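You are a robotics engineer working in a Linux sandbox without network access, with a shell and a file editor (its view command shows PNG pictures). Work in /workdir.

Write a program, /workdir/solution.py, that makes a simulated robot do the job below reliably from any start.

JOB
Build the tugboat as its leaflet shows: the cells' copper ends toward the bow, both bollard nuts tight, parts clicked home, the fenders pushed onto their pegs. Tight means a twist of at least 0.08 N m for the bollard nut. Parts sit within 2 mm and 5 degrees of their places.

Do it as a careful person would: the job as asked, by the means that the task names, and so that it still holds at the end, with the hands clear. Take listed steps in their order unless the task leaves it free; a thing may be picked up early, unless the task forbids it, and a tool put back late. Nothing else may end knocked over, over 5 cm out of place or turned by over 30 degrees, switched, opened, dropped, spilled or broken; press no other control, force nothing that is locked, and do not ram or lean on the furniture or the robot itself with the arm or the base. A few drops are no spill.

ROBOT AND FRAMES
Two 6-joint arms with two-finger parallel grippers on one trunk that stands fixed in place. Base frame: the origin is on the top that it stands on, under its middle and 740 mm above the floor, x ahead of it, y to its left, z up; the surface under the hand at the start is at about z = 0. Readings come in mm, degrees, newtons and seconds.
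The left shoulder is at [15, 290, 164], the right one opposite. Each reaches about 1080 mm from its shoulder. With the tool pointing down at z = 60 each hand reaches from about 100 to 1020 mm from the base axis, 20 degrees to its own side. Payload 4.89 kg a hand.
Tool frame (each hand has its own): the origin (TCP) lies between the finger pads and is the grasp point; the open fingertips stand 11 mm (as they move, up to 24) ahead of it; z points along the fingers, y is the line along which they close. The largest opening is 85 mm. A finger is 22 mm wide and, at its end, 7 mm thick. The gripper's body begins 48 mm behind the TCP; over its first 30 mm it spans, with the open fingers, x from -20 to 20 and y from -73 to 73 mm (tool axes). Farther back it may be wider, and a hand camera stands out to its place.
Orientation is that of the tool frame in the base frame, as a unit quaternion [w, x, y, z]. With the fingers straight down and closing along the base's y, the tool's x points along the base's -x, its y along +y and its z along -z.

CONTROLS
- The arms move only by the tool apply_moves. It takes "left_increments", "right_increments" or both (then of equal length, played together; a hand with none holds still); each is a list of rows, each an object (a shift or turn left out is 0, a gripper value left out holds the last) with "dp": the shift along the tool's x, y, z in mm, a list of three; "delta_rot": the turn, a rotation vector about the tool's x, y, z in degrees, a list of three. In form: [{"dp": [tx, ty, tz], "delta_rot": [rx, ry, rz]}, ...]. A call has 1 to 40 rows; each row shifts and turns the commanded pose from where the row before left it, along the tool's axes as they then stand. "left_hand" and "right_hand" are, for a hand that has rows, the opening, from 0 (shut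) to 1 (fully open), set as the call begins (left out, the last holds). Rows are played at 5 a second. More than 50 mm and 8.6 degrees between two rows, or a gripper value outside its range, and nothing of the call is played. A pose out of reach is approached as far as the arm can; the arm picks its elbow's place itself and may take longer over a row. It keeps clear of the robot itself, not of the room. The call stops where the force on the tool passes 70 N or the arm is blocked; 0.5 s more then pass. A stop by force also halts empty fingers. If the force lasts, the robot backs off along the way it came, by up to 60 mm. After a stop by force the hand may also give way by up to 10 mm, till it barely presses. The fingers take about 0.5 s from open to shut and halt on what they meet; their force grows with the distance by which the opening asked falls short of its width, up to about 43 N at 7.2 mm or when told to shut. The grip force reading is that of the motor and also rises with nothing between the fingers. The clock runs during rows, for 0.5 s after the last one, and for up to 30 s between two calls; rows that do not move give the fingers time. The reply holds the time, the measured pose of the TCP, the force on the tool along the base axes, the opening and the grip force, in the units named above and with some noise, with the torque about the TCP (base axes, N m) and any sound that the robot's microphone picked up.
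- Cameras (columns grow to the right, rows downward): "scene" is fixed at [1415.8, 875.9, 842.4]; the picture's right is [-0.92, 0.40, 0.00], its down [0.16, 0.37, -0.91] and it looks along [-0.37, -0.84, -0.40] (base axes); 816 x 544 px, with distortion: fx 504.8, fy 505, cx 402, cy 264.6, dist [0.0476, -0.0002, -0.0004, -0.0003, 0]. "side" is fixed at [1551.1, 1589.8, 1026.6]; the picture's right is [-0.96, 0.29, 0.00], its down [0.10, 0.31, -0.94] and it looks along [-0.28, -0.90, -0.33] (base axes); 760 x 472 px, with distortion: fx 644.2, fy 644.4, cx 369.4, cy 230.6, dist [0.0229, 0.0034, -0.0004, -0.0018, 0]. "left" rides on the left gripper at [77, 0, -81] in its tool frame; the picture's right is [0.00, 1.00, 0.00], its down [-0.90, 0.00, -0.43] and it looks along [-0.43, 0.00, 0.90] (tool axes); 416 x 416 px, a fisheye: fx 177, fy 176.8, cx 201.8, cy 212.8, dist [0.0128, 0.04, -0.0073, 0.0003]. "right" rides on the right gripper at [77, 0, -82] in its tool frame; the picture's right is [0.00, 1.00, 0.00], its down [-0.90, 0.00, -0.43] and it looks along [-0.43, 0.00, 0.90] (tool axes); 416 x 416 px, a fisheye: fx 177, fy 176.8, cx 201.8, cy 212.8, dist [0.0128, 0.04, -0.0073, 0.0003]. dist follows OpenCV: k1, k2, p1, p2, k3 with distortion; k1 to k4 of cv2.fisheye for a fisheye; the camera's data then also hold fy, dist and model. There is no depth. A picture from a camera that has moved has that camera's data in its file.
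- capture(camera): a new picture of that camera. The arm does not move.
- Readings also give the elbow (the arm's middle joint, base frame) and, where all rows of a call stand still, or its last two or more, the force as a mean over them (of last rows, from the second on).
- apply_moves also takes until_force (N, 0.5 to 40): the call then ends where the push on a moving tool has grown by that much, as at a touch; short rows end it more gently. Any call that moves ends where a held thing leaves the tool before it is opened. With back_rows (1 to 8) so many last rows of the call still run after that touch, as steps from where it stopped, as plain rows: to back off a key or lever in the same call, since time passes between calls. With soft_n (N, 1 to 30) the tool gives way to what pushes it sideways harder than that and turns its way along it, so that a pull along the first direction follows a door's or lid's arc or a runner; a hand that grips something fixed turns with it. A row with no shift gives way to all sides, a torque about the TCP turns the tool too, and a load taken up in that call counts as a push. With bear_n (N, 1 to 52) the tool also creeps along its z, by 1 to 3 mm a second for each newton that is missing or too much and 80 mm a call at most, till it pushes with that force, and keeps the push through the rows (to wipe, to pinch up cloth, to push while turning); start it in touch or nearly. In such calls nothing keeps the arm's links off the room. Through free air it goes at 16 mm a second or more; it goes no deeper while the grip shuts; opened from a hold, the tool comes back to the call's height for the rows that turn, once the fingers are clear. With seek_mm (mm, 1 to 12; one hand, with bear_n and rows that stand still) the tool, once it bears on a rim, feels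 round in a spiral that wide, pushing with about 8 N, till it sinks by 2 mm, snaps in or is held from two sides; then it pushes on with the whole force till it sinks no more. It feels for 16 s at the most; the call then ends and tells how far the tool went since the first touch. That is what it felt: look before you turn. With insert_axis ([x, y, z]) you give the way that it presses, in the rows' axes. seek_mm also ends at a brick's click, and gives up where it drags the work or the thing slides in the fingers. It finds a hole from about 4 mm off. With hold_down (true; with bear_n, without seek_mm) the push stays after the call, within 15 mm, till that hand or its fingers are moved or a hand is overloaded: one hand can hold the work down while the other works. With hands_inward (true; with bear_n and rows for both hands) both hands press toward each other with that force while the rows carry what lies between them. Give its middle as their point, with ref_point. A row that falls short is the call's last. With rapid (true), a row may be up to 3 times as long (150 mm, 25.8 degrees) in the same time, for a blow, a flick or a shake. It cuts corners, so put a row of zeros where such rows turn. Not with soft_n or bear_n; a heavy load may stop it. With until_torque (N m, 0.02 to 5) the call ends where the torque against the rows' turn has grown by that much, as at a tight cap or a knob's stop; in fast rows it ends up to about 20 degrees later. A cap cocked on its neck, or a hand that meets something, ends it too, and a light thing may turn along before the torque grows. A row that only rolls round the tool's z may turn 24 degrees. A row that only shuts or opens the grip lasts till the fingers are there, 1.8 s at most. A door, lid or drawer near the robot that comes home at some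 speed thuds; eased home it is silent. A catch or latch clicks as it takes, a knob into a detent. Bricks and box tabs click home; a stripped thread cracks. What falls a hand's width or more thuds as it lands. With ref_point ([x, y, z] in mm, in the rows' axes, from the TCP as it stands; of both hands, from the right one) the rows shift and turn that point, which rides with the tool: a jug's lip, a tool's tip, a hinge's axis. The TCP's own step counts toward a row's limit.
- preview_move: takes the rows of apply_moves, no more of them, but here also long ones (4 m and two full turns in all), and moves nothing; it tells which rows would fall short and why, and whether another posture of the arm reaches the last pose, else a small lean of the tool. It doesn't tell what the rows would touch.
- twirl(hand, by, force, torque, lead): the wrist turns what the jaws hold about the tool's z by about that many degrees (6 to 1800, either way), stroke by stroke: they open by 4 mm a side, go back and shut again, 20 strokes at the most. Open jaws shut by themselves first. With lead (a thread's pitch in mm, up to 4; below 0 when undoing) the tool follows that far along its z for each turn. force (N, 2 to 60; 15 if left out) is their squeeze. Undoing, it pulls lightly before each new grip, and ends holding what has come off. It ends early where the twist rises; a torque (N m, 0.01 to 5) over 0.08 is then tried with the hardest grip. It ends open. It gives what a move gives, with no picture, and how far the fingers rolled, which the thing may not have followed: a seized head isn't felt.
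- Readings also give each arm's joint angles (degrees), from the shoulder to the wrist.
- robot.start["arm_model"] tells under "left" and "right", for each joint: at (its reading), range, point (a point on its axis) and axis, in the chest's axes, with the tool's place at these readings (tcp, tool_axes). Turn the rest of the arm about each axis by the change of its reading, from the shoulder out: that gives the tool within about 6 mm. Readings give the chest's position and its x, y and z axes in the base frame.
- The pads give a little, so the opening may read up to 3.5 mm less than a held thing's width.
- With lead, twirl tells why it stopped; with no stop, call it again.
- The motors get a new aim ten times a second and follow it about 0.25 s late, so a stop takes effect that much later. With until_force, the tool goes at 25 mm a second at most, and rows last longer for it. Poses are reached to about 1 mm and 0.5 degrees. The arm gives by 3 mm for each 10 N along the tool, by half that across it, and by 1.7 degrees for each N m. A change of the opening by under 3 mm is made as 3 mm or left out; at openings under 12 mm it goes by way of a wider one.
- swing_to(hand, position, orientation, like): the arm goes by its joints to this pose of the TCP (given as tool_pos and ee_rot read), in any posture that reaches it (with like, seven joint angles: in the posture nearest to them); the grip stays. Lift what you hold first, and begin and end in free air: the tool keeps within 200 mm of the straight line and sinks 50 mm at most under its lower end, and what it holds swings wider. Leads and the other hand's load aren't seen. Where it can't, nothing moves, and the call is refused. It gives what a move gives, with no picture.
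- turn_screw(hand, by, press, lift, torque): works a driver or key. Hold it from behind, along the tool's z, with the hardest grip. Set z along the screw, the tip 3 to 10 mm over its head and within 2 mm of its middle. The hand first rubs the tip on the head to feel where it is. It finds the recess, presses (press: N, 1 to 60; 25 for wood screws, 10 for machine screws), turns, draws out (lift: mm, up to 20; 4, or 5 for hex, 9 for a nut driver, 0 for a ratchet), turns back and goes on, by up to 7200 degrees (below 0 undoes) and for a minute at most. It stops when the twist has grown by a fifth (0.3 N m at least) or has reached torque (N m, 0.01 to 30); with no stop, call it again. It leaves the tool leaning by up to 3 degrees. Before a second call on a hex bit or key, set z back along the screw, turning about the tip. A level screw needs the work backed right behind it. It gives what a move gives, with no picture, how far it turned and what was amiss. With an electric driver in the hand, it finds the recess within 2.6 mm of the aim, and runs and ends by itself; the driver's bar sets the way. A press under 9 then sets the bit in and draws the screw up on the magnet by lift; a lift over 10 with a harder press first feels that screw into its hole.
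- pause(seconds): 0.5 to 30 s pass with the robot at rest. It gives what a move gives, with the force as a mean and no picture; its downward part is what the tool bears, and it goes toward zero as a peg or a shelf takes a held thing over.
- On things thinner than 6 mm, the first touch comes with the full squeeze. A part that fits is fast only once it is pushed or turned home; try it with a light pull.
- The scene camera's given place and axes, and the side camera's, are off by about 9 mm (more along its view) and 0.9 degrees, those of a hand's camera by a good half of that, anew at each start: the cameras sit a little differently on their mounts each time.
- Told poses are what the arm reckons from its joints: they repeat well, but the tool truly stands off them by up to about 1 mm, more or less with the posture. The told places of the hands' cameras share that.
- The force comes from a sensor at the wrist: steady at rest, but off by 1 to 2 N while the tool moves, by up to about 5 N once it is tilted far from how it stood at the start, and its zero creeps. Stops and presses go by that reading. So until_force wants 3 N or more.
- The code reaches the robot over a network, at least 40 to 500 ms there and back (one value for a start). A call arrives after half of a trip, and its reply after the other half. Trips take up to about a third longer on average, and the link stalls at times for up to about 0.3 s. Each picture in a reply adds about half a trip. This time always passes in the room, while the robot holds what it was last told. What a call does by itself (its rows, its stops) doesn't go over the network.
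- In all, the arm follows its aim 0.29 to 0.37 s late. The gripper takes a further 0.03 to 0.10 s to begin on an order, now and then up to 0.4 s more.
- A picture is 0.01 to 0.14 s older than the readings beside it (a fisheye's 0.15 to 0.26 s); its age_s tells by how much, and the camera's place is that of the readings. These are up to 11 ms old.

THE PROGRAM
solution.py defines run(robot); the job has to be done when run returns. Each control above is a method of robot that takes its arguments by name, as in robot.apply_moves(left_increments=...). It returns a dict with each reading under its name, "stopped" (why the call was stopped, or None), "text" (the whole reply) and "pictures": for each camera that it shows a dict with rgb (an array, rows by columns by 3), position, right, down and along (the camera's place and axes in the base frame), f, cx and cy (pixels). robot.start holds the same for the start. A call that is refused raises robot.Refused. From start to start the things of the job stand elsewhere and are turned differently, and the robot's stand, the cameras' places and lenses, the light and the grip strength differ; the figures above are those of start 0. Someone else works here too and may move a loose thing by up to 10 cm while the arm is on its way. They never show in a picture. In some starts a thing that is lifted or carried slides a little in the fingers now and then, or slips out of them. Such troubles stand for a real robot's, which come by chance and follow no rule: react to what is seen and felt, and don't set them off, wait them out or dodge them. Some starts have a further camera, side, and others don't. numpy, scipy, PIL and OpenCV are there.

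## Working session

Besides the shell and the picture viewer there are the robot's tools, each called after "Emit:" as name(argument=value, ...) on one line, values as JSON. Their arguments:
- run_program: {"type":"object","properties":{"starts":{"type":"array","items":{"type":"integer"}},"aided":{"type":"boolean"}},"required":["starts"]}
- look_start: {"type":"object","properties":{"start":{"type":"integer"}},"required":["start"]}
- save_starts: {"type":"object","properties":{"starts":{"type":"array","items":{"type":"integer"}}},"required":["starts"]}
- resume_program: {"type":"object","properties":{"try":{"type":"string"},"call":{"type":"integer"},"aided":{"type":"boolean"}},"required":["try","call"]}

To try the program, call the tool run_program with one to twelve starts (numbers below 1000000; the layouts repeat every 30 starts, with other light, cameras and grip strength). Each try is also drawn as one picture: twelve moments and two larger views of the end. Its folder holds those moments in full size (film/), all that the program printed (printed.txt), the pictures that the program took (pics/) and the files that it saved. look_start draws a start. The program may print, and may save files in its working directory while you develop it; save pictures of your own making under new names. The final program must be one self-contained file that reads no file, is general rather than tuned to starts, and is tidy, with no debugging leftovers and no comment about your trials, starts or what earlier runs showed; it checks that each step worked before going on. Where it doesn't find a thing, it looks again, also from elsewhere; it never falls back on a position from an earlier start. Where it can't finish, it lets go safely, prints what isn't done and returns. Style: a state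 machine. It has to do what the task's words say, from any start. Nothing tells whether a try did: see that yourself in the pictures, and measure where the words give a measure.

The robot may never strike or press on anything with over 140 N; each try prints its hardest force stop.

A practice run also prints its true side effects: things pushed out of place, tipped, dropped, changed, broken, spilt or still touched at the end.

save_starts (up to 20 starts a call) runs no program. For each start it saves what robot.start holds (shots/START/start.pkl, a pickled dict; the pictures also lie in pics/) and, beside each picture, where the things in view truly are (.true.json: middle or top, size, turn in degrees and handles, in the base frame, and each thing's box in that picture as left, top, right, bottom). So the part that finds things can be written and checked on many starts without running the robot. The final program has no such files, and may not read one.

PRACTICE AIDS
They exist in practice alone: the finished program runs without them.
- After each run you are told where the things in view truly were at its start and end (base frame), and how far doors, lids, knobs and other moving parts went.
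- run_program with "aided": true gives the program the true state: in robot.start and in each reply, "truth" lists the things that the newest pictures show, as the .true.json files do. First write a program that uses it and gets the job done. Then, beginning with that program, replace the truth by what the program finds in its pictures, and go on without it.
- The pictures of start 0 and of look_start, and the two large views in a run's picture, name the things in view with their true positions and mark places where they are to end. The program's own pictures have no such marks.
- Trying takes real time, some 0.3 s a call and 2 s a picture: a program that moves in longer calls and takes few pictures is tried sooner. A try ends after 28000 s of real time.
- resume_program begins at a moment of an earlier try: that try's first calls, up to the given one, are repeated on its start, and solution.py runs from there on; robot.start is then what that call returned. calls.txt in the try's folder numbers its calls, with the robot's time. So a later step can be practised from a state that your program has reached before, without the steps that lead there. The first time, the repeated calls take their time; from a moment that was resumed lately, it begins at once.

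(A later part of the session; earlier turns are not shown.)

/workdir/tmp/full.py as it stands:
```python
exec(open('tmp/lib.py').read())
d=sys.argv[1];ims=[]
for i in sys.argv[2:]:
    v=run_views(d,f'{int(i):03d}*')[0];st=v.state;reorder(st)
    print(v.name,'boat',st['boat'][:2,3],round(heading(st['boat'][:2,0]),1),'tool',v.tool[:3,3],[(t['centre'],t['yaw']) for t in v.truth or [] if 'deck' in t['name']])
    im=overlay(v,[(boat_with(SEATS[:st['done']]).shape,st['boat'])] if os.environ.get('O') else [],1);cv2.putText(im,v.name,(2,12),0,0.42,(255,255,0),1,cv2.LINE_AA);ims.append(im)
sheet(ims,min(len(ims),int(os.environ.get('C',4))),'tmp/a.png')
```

View /workdir/tmp/a.png

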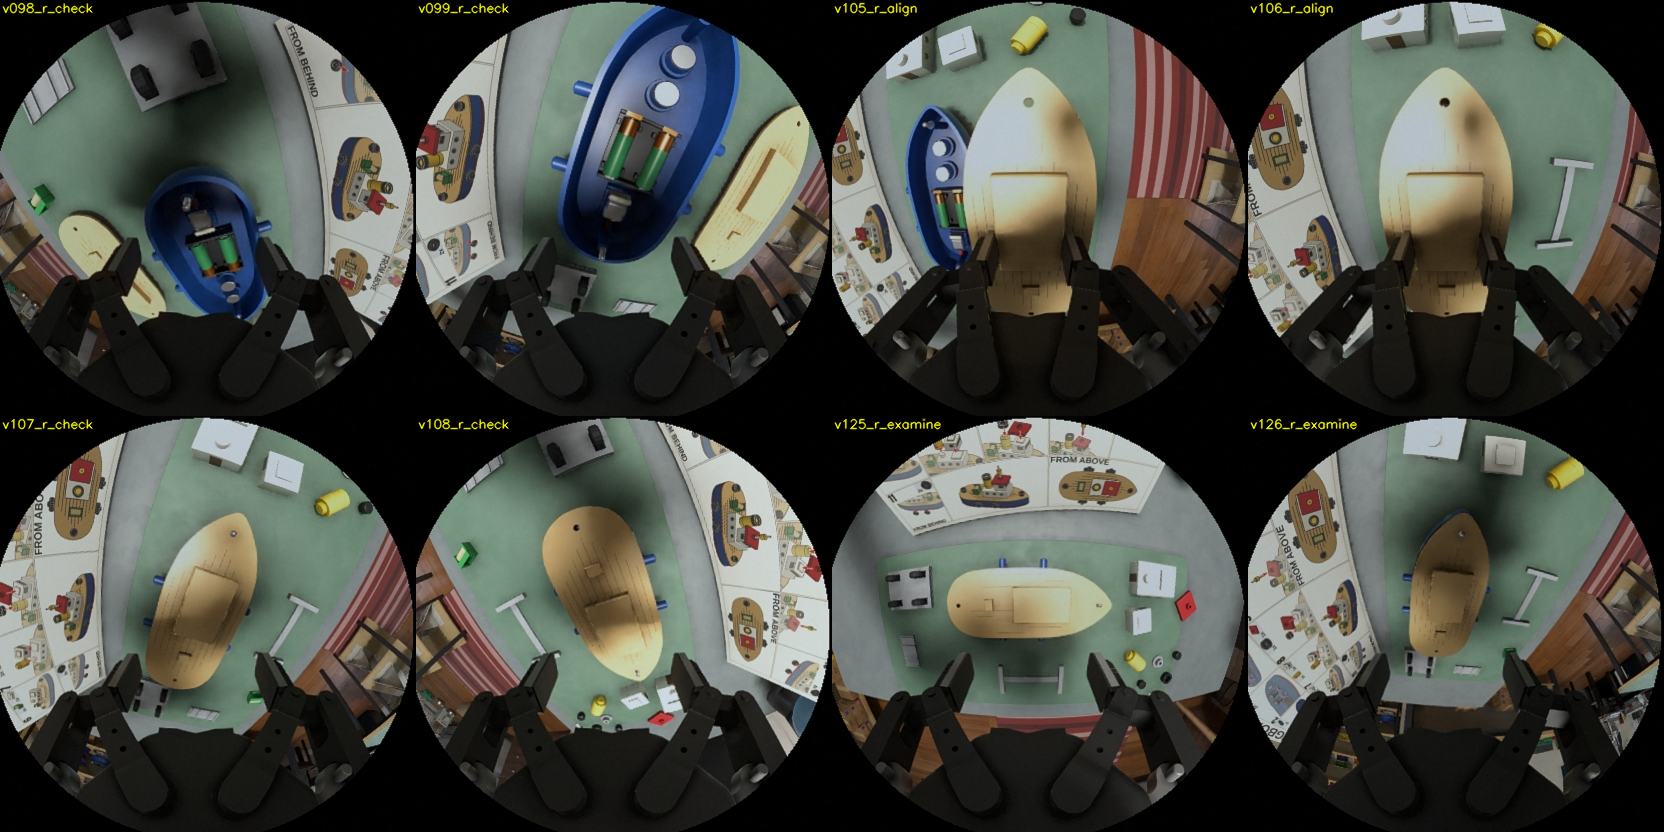

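```bash
cd /workdir; for f in runs/02{1,2,5}_start*/trace.txt; do echo "# ${f:5:11} $(awk '/^== 5 /,/^== 6 /' $f | grep -E "align>|err|check>" | grep -v ease | head -5 | sed -E 's/.*align>.*dtrue/A/; s/ +(feel4.0|bear[0-9.]+[a-z]*) [lr] err/\1/; s/F\[[^]]*\] w[0-9.]+//; s/row.*TOUCH/T/; s/.*check>judge.*off (\[[^]]*\]).*true/C \1 true/; s/  +/ /g' | tr '\n' ' ' | cut -c1-230)"; done
```

```text
# 021_start0/ A [-1.9 0.1 0.2] feel4.0 [ 0.4 -0.1 13.9] T  bear30.0 [ 0. -0.4 7.2]  bear50.0 [ 0.4 -0.8 6.7]   check>press v138 cpu1 off [ 0. 0. -0.3] 0.94 free [ 0.1 -0. -0.3] ang 0 0.94 boat [ 464.5 -111. ] 89.3 true [ 2.7 0.5 -0.1] 
# 021_start1/ A [-2.1 -0. -0.1] feel4.0 [ 0.3 -0.2 -0.1] T  bear30.0 [ 0.4 -0.5 -0.2]  bear50.0 [ 0.3 -0.9 -0.9]   check>press v104 cpu1 off [-0. -0. -0.] 0.99 free [-0.1 -0.1 0.1] ang 1 0.99 boat [ 462.7 -112.3] 90.5 true [ 2.1 -0.3 -0.4] 
# 021_start13 A [-1.7 0.1 0.2] feel4.0 [-0.1 0.4 12.1] T  bear30.0 [ 0.2 -0.2 -1.1]  bear50.0 [ 0.6 -0.6 -1.5]   check>press v119 cpu1 off [-0. 0. -0.5] 0.95 free [-0.2 0. -0.3] ang 0 0.96 boat [462.4 -10.9] 89.4 true [ 1.7 0.4 -0.4] 
# 021_start21 A [ 1. -0.1 -0.1] feel4.0 [ 0.3 -0.4 13.9] T  bear30.0 [-0.6 -0.9 7.3]  bear50.0 [-0.2 -1.3 7.2]   check>press v123 cpu1 off [ 0. 0. -0.3] 0.96 free [-0. -0. -0.3] ang 0 0.96 boat [ 467. -107.3] 89.4 true [ 1.1 -0.1 -0.1] 
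# 021_start5/ A [-1.9 -0.2 -0. ] feel4.0 [ 0. 0.2 -0.3] T  bear30.0 [ 0.2 -0.2 -0.5]  bear50.0 [ 0.8 -0.6 -0.8]   check>press v103 cpu1 off [-0.1 0. -0.3] 1.00 free [-0.2 -0.1 -0. ] ang 0 1.00 boat [463.3 -9.1] 89.4 true [ 1.9 0.3 -0.4] 
# 021_start6/ A [ 1.5 -0.1 0.1] feel4.0 [0.4 1.3 0.6] T  bear30.0 [ 0.8 0.5 -0.1]  bear50.0 [ 0.9 0. -0.3]   check>press v108 cpu1 off [ 0. 0. -0.] 0.91 free [-0. -0.1 0.1] ang 0 0.91 boat [ 463.8 -104. ] 89.0 true [ 0.8 -0.3 -0. ] 
# 021_start7/ A [ 1.8 -0.3 0.1] feel4.0 [-0.6 0.1 0.7] T  bear30.0 [-0.8 -0.4 0. ]  bear50.0 [-0.9 -1.1 -0.6]   check>press v130 cpu1 off [ 0. -0. -0.2] 0.99 free [-0. -0.1 -0.1] ang 0 0.99 boat [462.1 41.6] 89.0 true [ 1.1 -0.9 -0.2] 
# 021_start9/ A [-1.4 -0. -0. ] feel4.0 [ 0.3 -0.1 13.3] T  bear30.0 [ 0.6 -0.6 -0.4]  bear50.0 [ 0.9 -1.1 -0.7]   check>press v135 cpu1 off [ 0.1 -0. -0.8] 0.95 free [ 0.2 -0.1 -0.8] ang 0 0.95 boat [ 464.1 -110.5] 89.3 true [2.3 0.1 0.1] 
# 022_start32 A [2.4 0.5 0.6] feel4.0 [ 0.2 -0.3 0.4] T  bear30.0 [ 0.6 -1.1 -0.1]  bear50.0 [ 0.4 -1.4 -0.3]  C [ 0. 0. -0.1] true [ 2.2 0.1 -0.3] 
# 022_start33 A [ 1.6 -0.6 1. ] feel4.0 [ 0.6 -0.4 0.4] T  bear30.0 [ 0.6 -0.5 0.3]  bear50.0 [ 0.6 -0.4 0.2]  C [-0.1 0. 0.4] true [ 1. 0. -0.1] 
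# 022_start34 A [-1.2 -0.2 0.4] feel4.0 [-0.1 0.6 13.7] T  bear30.0 [0.3 0.1 0.1]  bear50.0 [ 0.4 -0.4 -1. ]  C [-0. 0. 0.3] true [ 1.6 -0.2 -0.2] 
# 022_start38 A [-1.9 -0.5 0.1] feel4.0 [ 0.3 -0.1 13. ] T  bear30.0 [ 0.8 -0.4 -0.1]  bear50.0 [ 0.8 -1. -0. ]  C [-0. 0. -0.1] true [ 2.5 -0.1 -0.2] 
# 022_start41 A [ 1.9 0.9 -0.3] feel4.0 [0.4 0.7 0.8] T  bear30.0 [0.5 0. 0.1]  bear50.0 [ 1. -0.5 -0.4]  C [ 0. -0. -0.2] true [ 2.9 -0.6 0.2] 
# 022_start45 A [ 2.7 -0.4 -0.4] feel4.0 [ 0. 0.3 -0.3] T  bear30.0 [ 0.3 -0.3 -0.6]  bear50.0 [ 0.8 -0.7 -0.9]  C [-0. -0. -0.6] true [ 2.5 -0.1 -0.3] 
# 022_start47 A [ 1.2 -0.4 0.8] feel4.0 [0.4 0.2 0.7] T  bear30.0 [ 0.8 -0.5 0.3]  bear50.0 [ 1.1 -0.9 -0. ]  C [0. 0. 0.2] true [ 1.8 0.2 -0.4] 
# 022_start49 A [-1.2 0.1 -0.4] feel4.0 [0.1 0.6 0.1] T  bear30.0 [ 0.2 0.1 -0.2]  bear50.0 [ 1. -0.1 -0.2]  C [-0. -0. -0.5] true [ 0.9 -0.3 0.1] 
# 025_start40 A [-1.6 1.2 0.7] feel4.0 [-0. -0.4 0.6] T  bear30.0 [ 0.2 -0.7 0.2]  bear50.0 [ 0.7 -1. -0.5]  C [-0.1 0. -0. ] true [ 1.8 0.1 -0.3] 
# 025_start42 A [ 0.8 -0.3 0.3] feel4.0 [-0.3 0. 12.9] T  bear30.0 [ 0.3 0.6 -0. ]  bear50.0 [ 0.8 0.5 -0.4]  C [-0.1 0. 0.2] true [ 0.7 0.4 -0.2] 
# 025_start44 
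# 025_start46 A [ 1.8 0. -0.8] feel4.0 [-0.7 -0.2 13.9] T  bear30.0 [ 0.2 -0.4 7.2]  bear50.0 [ 0.2 -0.6 7.2]  C [-0.1 -0.2 4.7] true [ 1.6 -0.5 8. ] 
# 025_start48 A [-1.8 -0.3 0.2] feel4.0 [ 0.2 -0. 13. ] T  bear30.0 [ 0.6 -0.7 0. ]  bear50.0 [ 0.7 -1.2 -0.1]  C [-0. -0. 0.1] true [ 2.5 -0.8 0. ] 
# 025_start50 A [ 1.8 0.4 -0.1] feel4.0 [ 0.3 -0.2 0.2] T  bear30.0 [ 0.5 -0.5 0.1]  bear50.0 [ 0.9 -0.9 -1.2]  C [-0. 0. -0.3] true [ 1.6 -0.3 -0. ] 
# 025_start52 A [-1.7 0.3 0.3] feel4.0 [ 0.2 -0.1 0.3] T  bear30.0 [ 0.5 -0.9 -0.2]  bear50.0 [ 0.5 -0.9 -0.8]  C [-0. -0. -0.4] true [ 1.1 -0.8 -0.2] 
# 025_start53 A [0.1 0.5 0.2] feel4.0 [-0.2 0.7 14. ] T  bear30.0 [ 0.3 -0. 0. ]  bear50.0 [ 0.2 -0.3 -0.4]  C [-0.1 0. -0.2] true [ 1. -0.3 -0.5] 
```

```bash
cd /workdir; awk '/^== 17 /,0' runs/025_start50/trace.txt | cut -c1-215 | head -40; tail -5 runs/025_start50/printed.txt | cut -c1-600; echo; awk '/^== 14 /,0' runs/025_start52/trace.txt | grep -v ease | cut -c1-230 | head -60
```

```text
== 17 forward port fender call 867 t1869
  examine>pick v223 cpu2 fender [ 411.8 -205.    27.6] up [-1.0, 0.01, -0.01] dtrue [ 0.2 -1.  -0.6] tilt 90
    feel6 r at [ 421.9 -205.2   47.8] F[ 0.5  0.5 -0.8] w40.5  
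    grip 0 -> w23.5 at [ 421.8 -205.1   47.1] F[-0.5  1.1 -0.3]
  pick>route v226 cpu19 r tilt 8 yaw 1 load [ 7.1  0.  20.7] ry [ -0. -98.  -0.]
    go r at [ 413.4 -172.   116.9] F[-0.2  0.8 -0.9] w0.0 row 4 (right hand): the held thing left the tool; the commanded pose is now the measured one 
  align TROUBLE Slipped('the fender slipped out of the fingers') t1921 v228
  recover>hunt v228 cpu0 
  hunt>examine v228 cpu1 fender [ 406.2 -124.4   22.9] up [-1.0, -0.01, 0.0] dtrue [ 0.8 -0.6  0.1] tilt 90
  examine>pick v232 cpu2 fender [ 406.5 -124.1   23.1] up [-1.0, 0.0, 0.0] dtrue [ 0.5 -0.9 -0.1] tilt 90
  pick>clear_part v235 cpu86 
    feel3 r at [ 406.7 -123.9   60.3] F[0.2 1.1 0.2] w0.0  
  clear_part>examine v235 cpu0 
  examine>pick v235 cpu2 fender [ 407.3 -121.4   23.1] up [-1.0, -0.0, 0.0] dtrue [ 0.7 -0.6 -0.1] tilt 90
  pick>clear_part v238 cpu93 
    feel3 r at [ 408.  -121.5   60.2] F[0.3 1.1 0.4] w0.0  
  clear_part>examine v238 cpu0 
  examine>pick v238 cpu2 fender [ 407.2 -121.2   22.6] up [-1.0, -0.06, -0.0] dtrue [ 0.8 -0.8  0.4] tilt 90
  pick>clear_part v241 cpu82 
    feel3 r at [ 406.2 -123.9   59.8] F[0.4 0.9 0.1] w0.0  
  clear_part>examine v241 cpu0 
  examine>pick v241 cpu2 fender [ 407.2 -121.6   23.1] up [-1.0, 0.0, -0.0] dtrue [ 0.8 -0.4 -0.1] tilt 90
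  pick>clear_part v244 cpu85 
    feel3 r at [ 405.9 -123.9   60.5] F[-0.7  0.9  0. ] w0.0  
  clear_part>examine v244 cpu0 
  examine>pick v244 cpu2 fender [ 407.2 -121.3   23.1] up [-1.0, -0.0, -0.0] dtrue [ 0.8 -0.7 -0.1] tilt 90
  pick>clear_part v247 cpu83 
    feel3 r at [ 406.1 -124.    59.9] F[-0.6  0.7 -0.2] w0.0  
  clear_part>examine v247 cpu0 
  examine>pick v247 cpu2 fender [ 407.3 -121.5   23.1] up [-1.0, -0.0, 0.0] dtrue [ 0.7 -0.5 -0.1] tilt 90
  pick>clear_part v250 cpu87 
    feel3 r at [ 407.2 -123.7   61.1] F[ 0.1  1.5 -0.7] w0.0  
  clear_part>examine v250 cpu0 
  examine>pick v250 cpu2 fender [ 407.4 -121.3   22.7] up [-0.99, -0.16, 0.0] dtrue [ 0.6 -0.7  0.3] tilt 90
  pick>clear_part v253 cpu86 
    feel3 r at [ 405.7 -123.    59.8] F[-1.   0.5 -0.8] w0.0  
  clear_part>examine v253 cpu0 
  examine>pick v253 cpu2 fender [ 407.1 -121.3   23.1] up [-1.0, 0.0, 0.0] dtrue [ 0.9 -0.7 -0.1] tilt 90
  pick>clear_part v256 cpu105 
    feel3 r at [ 406.1 -124.2   59.8] F[ 0.4  1.5 -0.6] w0.0  
Not fitted: forward port fender, aft port fender
troubles {'17align': 1} MB 414

== 14 mast call 853 t1893
  examine>pick v223 cpu2 mast [569.  121.9  16.1] up [-1.0, -0.0, -0.0]
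    feel6 l at [572.9 118.7  35.4] F[-0.9  0.4 -0.7] w26.4  
    grip 0 -> w13.7 at [572.8 118.7  36.6] F[ 0.2 -0.2 -1.4]
  pick>route v226 cpu1 l tilt 1 yaw -40 load [ 5.2  0.  20.5] ry [  0. -90.   0.]
    feel3.5 l at [571.6  90.4  36.4] F[-0.5  0.4 -1.2] w13.7 row 6 (left hand): TOUCH 
  lay_down>examine v228 cpu3 
  examine>pick v228 cpu2 mast [572.9  87.9  16.1] up [-1.0, -0.0, -0.0]
    feel6 l at [565.8 101.1  35.7] F[ 0.3 -2.5 -3.5] w25.9  
    grip 0 -> w13.9 at [565.8 101.   36.4] F[-0.4 -2.  -3.6]
  pick>route v231 cpu1 l tilt 45 yaw 121 load [-3.8  0.  24.9] ry [  -0. -135.   -0.]
  align>insert v233 cpu2 l tilt 45 yaw -85 load [-3.8  0.  24.9] slip 0.06/0.40 [0.  0.  0.7] [-0.   3.9 -0. ] boat [ 461.9 -107.9] 89.0
    feel4.0 l err [-0.2 -0.1  2.4] F[-0.3 -2.5 -1.7] w13.9 row 4 (left hand): TOUCH 
    bear30.0 l err [ 0.3 -0.   0.5] F[-1.1 -2.3 31.1] w13.9  {'heard': 'snap'}
  insert>check v235 cpu0 
  check>judge v235 cpu2 off [-0.1 -0.1  0.8] 0.41 free [-0.4 -0.2  1.7] ang 0 0.40 boat [ 461.6 -107.6] 89.1
== 15 forward starboard fender call 911 t2002
  examine>pick v237 cpu2 fender [ 411.4 -365.2   27.6] up [-1.0, -0.01, 0.01] dtrue [ 0.6 -0.8 -0.6] tilt 90
    feel6 r at [ 400.9 -365.4   47.5] F[-0.1 -0.8  0.5] w40.1  
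    grip 0 -> w24.0 at [ 400.9 -365.3   47.6] F[-0.1 -0.8  0.9]
  pick>route v240 cpu9 r tilt 8 yaw 0 load [-7.5  0.  21.3] ry [  0. -83.   0.]
  align>insert v242 cpu2 r tilt 8 yaw 180 load [-7.5 -0.  21.3] slip 0.21/0.50 [-0.1  0.   2.4] [-0.   0.5  0. ] boat [ 461.5 -107.9] 89.4 dtrue [-1.2  0.1  2.3]
    feel4.0 r err [ -0.  -14.1   0.5] F[-0.3 -1.  -0.3] w26.4 row 3 (right hand): TOUCH 
    bear30.0 r err [-0.1  4.9  2.8] F[19.  -1.2  1.6] w26.9  
  insert TROUBLE Slipped('the fender slipped out of the fingers') t2066 v244
    go r at [523.2 -94.8  85.3] F[-0.6 -0.7 -0.2] w0.0 row 5 (right hand): the held thing left the tool; the commanded pose is now the measured one 
  recover>check v244 cpu0 
  check TROUBLE Strayed('the boat is not where it was') t2087 v244
  seek_boat>check v246 cpu8 
  check TROUBLE Strayed('the boat is not where it was') t2110 v249
  seek_boat>check v251 cpu8 
  check TROUBLE Strayed('the boat is not where it was') t2134 v254
  seek_boat>check v256 cpu8 
  check TROUBLE Strayed('the boat is not where it was') t2156 v259
  seek_boat>check v261 cpu8 
  check TROUBLE Strayed('the boat is not where it was') t2179 v264
  seek_boat>check v266 cpu7 
  check TROUBLE Strayed('the boat is not where it was') t2200 v269
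  seek_boat>check v271 cpu7 
  check TROUBLE Strayed('the boat is not where it was') t2221 v274
  seek_boat>check v276 cpu7 
  check TROUBLE Strayed('the boat is not where it was') t2242 v279
  seek_boat>check v281 cpu7 
  check TROUBLE Strayed('the boat is not where it was') t2264 v284
  seek_boat>check v286 cpu8 
  check TROUBLE Strayed('the boat is not where it was') t2286 v289
  seek_boat>check v291 cpu8 
  check TROUBLE Strayed('the boat is not where it was') t2308 v294
  seek_boat>check v296 cpu7 
  check TROUBLE Strayed('the boat is not where it was') t2330 v299
  seek_boat>check v301 cpu7 
  check TROUBLE Strayed('the boat is not where it was') t2351 v304
  seek_boat>check v306 cpu7 
  check TROUBLE Strayed('the boat is not where it was') t2373 v309
  seek_boat>check v311 cpu7 
  check TROUBLE Strayed('the boat is not where it was') t2395 v314
  seek_boat>check v316 cpu7 
  check TROUBLE Strayed('the boat is not where it was') t2416 v319
  set_down>None v321 cpu0 
    feel4.0 l at [255.4 227.9 137.1] F[-0.2  2.9  1.3] w0.0  
```

```bash
cd /workdir; export OMP_NUM_THREADS=1 OPENBLAS_NUM_THREADS=1; grep -n "call" runs/025_start52/trace.txt | tail -2; sed -n 928,960p runs/025_start52/calls.txt | tr '\n' ';'; grep -A12 "align>insert v242" runs/025_start52/trace.txt | cut -c1-250; timeout 100 python tmp/full.py 025_start52 235 236 242 243 244 245 246 247
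```

```text
268:== 14 mast call 853 t1893
287:== 15 forward starboard fender call 911 t2002
928 2040.4 s apply_moves;929 2046.5 s apply_moves;930 2046.6 s capture;931 2049.2 s apply_moves;932 2049.4 s capture;933 2055.3 s apply_moves;934 2056.4 s apply_moves;935 2057.6 s apply_moves;936 2058.7 s apply_moves;937 2059.8 s apply_moves;938 2061.0 s apply_moves;939 2062.2 s apply_moves;940 2064.4 s apply_moves;941 2066.0 s apply_moves;942 2068.2 s apply_moves;943 2069.6 s apply_moves;944 2071.2 s apply_moves;945 2075.0 s apply_moves;946 2076.5 s apply_moves;947 2083.7 s apply_moves;948 2083.8 s capture;949 2087.2 s apply_moves;950 2087.4 s capture;951 2092.1 s apply_moves;952 2092.3 s capture;953 2093.9 s apply_moves;954 2094.0 s capture;955 2095.6 s apply_moves;956 2095.8 s capture;957 2106.5 s apply_moves;958 2106.6 s capture;959 2110.0 s apply_moves;960 2110.4 s capture;  align>insert v242 cpu2 r tilt 8 yaw 180 load [-7.5 -0.  21.3] slip 0.21/0.50 [-0.1  0.   2.4] [-0.   0.5  0. ] boat [ 461.5 -107.9] 89.4 dtrue [-1.2  0.1  2.3]
    feel4.0 r err [ -0.  -14.1   0.5] F[-0.3 -1.  -0.3] w26.4 row 3 (right hand): TOUCH 
    bear30.0 r err [-0.1  4.9  2.8] F[19.  -1.2  1.6] w26.9  
    ease r err [-0.1  0.1  6.1] F[2.  1.2 8.4] w0.0 row 3 (left hand): the force on the tool passed its limit at 70 N (the readings are from after the stop); the commanded pose is now the mea {'heard': 'pop'}
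  insert TROUBLE Slipped('the fender slipped out of the fingers') t2066 v244
    go r at [523.2 -94.8  85.3] F[-0.6 -0.7 -0.2] w0.0 row 5 (right hand): the held thing left the tool; the commanded pose is now the measured one 
  recover>check v244 cpu0 
  check TROUBLE Strayed('the boat is not where it was') t2087 v244
  seek_boat>check v246 cpu8 
  check TROUBLE Strayed('the boat is not where it was') t2110 v249
  seek_boat>check v251 cpu8 
  check TROUBLE Strayed('the boat is not where it was') t2134 v254
  seek_boat>check v256 cpu8 
v235_r_check boat [ 461.94 -107.92] 89.0 tool [462.  -76.4 214. ] [([462.0, -108.0, 58.0], 89.0)]
v236_r_check boat [ 461.94 -107.92] 89.0 tool [462.2 -77.5 214.2] [([462.0, -108.0, 58.0], 89.0)]
v242_r_align boat [ 461.59 -107.64] 89.1 tool [546.9 -93.7 102.3] [([462.0, -108.0, 58.0], 89.0)]
v243_r_align boat [ 461.63 -107.89] 89.3 tool [546.7 -93.9  56.2] [([462.0, -108.0, 58.0], 89.0)]
v244_r_check boat [ 461.49 -107.95] 89.4 tool [ 558.1 -136.6  122.3] [([446.0, -112.0, 58.0], 93.0)]
v245_r_check boat [ 461.49 -107.95] 89.4 tool [557.5 -50.5 121.4] [([446.0, -112.0, 58.0], 93.0)]
v246_r_seek_boat boat [ 461.49 -107.95] 89.4 tool [ 501.3 -178.1  300.4] [([446.0, -112.0, 58.0], 93.0)]
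v247_r_seek_boat boat [ 461.49 -107.95] 89.4 tool [ 581.1 -107.3  300.4] [([446.0, -112.0, 58.0], 93.0)]
```

View /workdir/tmp/a.png

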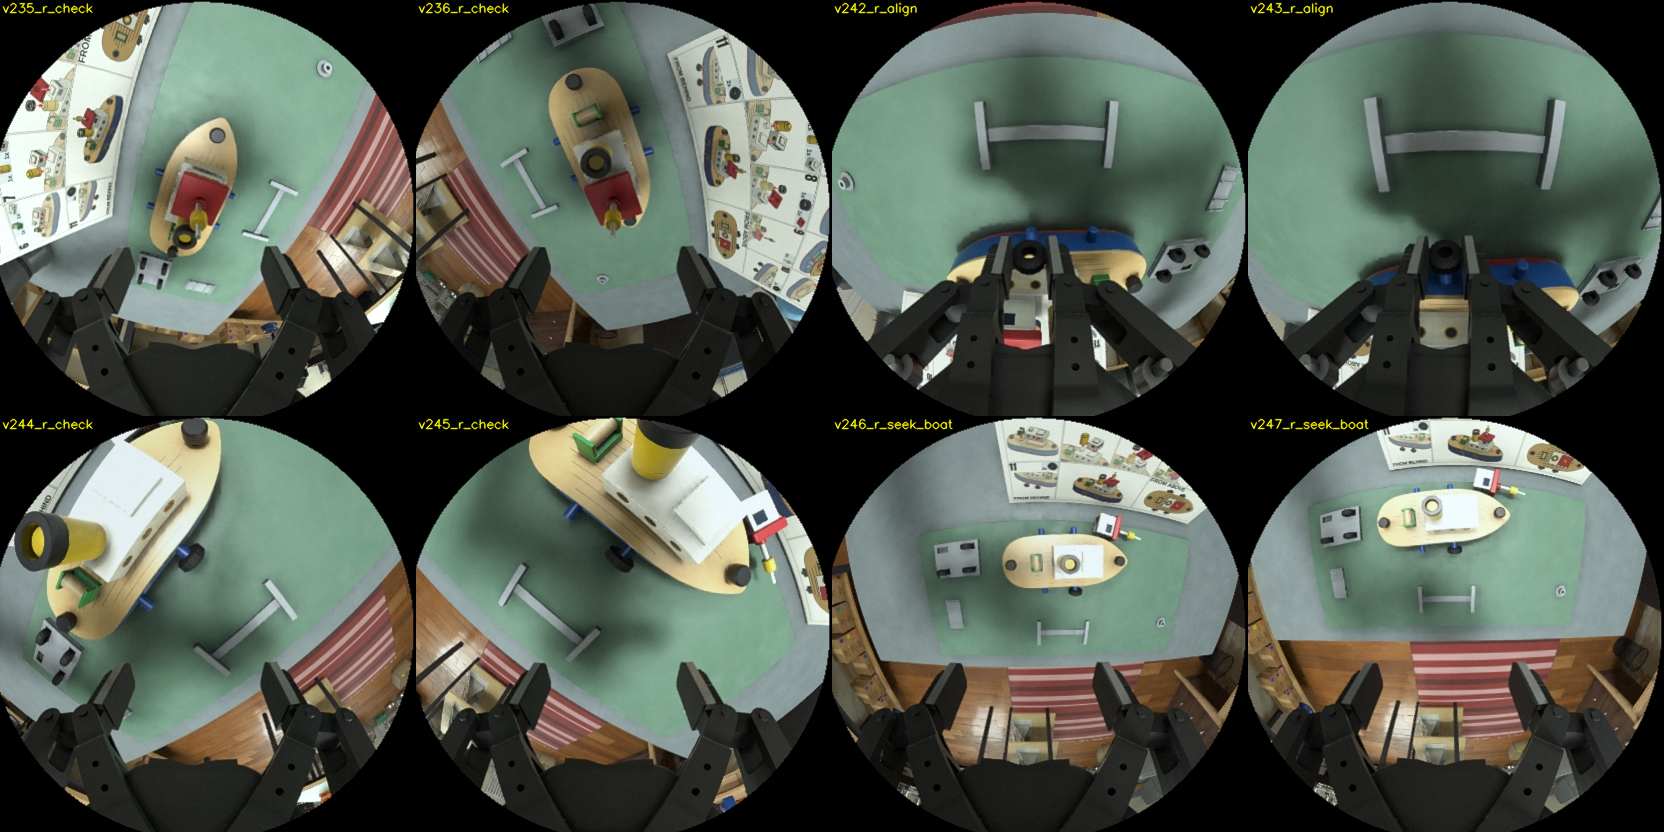

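```bash
cd /workdir; for f in runs/02{2,5}_start*/trace.txt; do awk '/^== 15 /,0' $f | grep -E "^==|align>|err|check>|TROUBLE" | grep -v ease | sed -E 's/^== ([0-9]+).*/\n'${f:5:11}' \1/; s/.*align>(insert|lay_down).* ([lr]) tilt ([0-9]+) yaw (-?[0-9]+) load \[ *([-0-9.]+) +[-0-9.]+ +([-0-9.]+) *\] slip ([-0-9.]+).*boat.*dtrue/\2 t\3 y\4 L\5,\6 s\7 d/; s/ +feel4.0 [lr] err/f/; s/ +bear([0-9]+)[.0]*([a-z]*) [lr] err/b\1\2/; s/F\[ *([-0-9.]+)[^]]*\] w[0-9.]+/F\1/; s/row.*TOUCH//; s/.*check>judge.*off \[ *[-0-9.]+ +([-0-9.]+)[^]]*\].*true/C\1 T/; s/row 7.*//; s/  +/ /g; s/\[ /[/g' | tr '\n' '~' | sed 's/~~/\n/g; s/~/ /g' ; done | grep -E "f\[" | cut -c1-230
```

```text
(no output)
```

```bash
cd /workdir && ls && wc -l src/* && cat mk.sh
```

```text
dev
mk.sh
pics
runs
shots
solution.py
src
start0
tmp
    19 src/00_head.py
   208 src/10_geom.py
   217 src/20_kit.py
   384 src/30_view.py
   275 src/40_find.py
   185 src/50_arm.py
   120 src/60_shop.py
   275 src/70_plan.py
   580 src/80_states.py
  2263 total
#!/bin/bash
cd /workdir; cat src/*.py "$@" > solution.py; python -m pyflakes solution.py 2>/dev/null; python -c "import ast;ast.parse(open('solution.py').read())"
```

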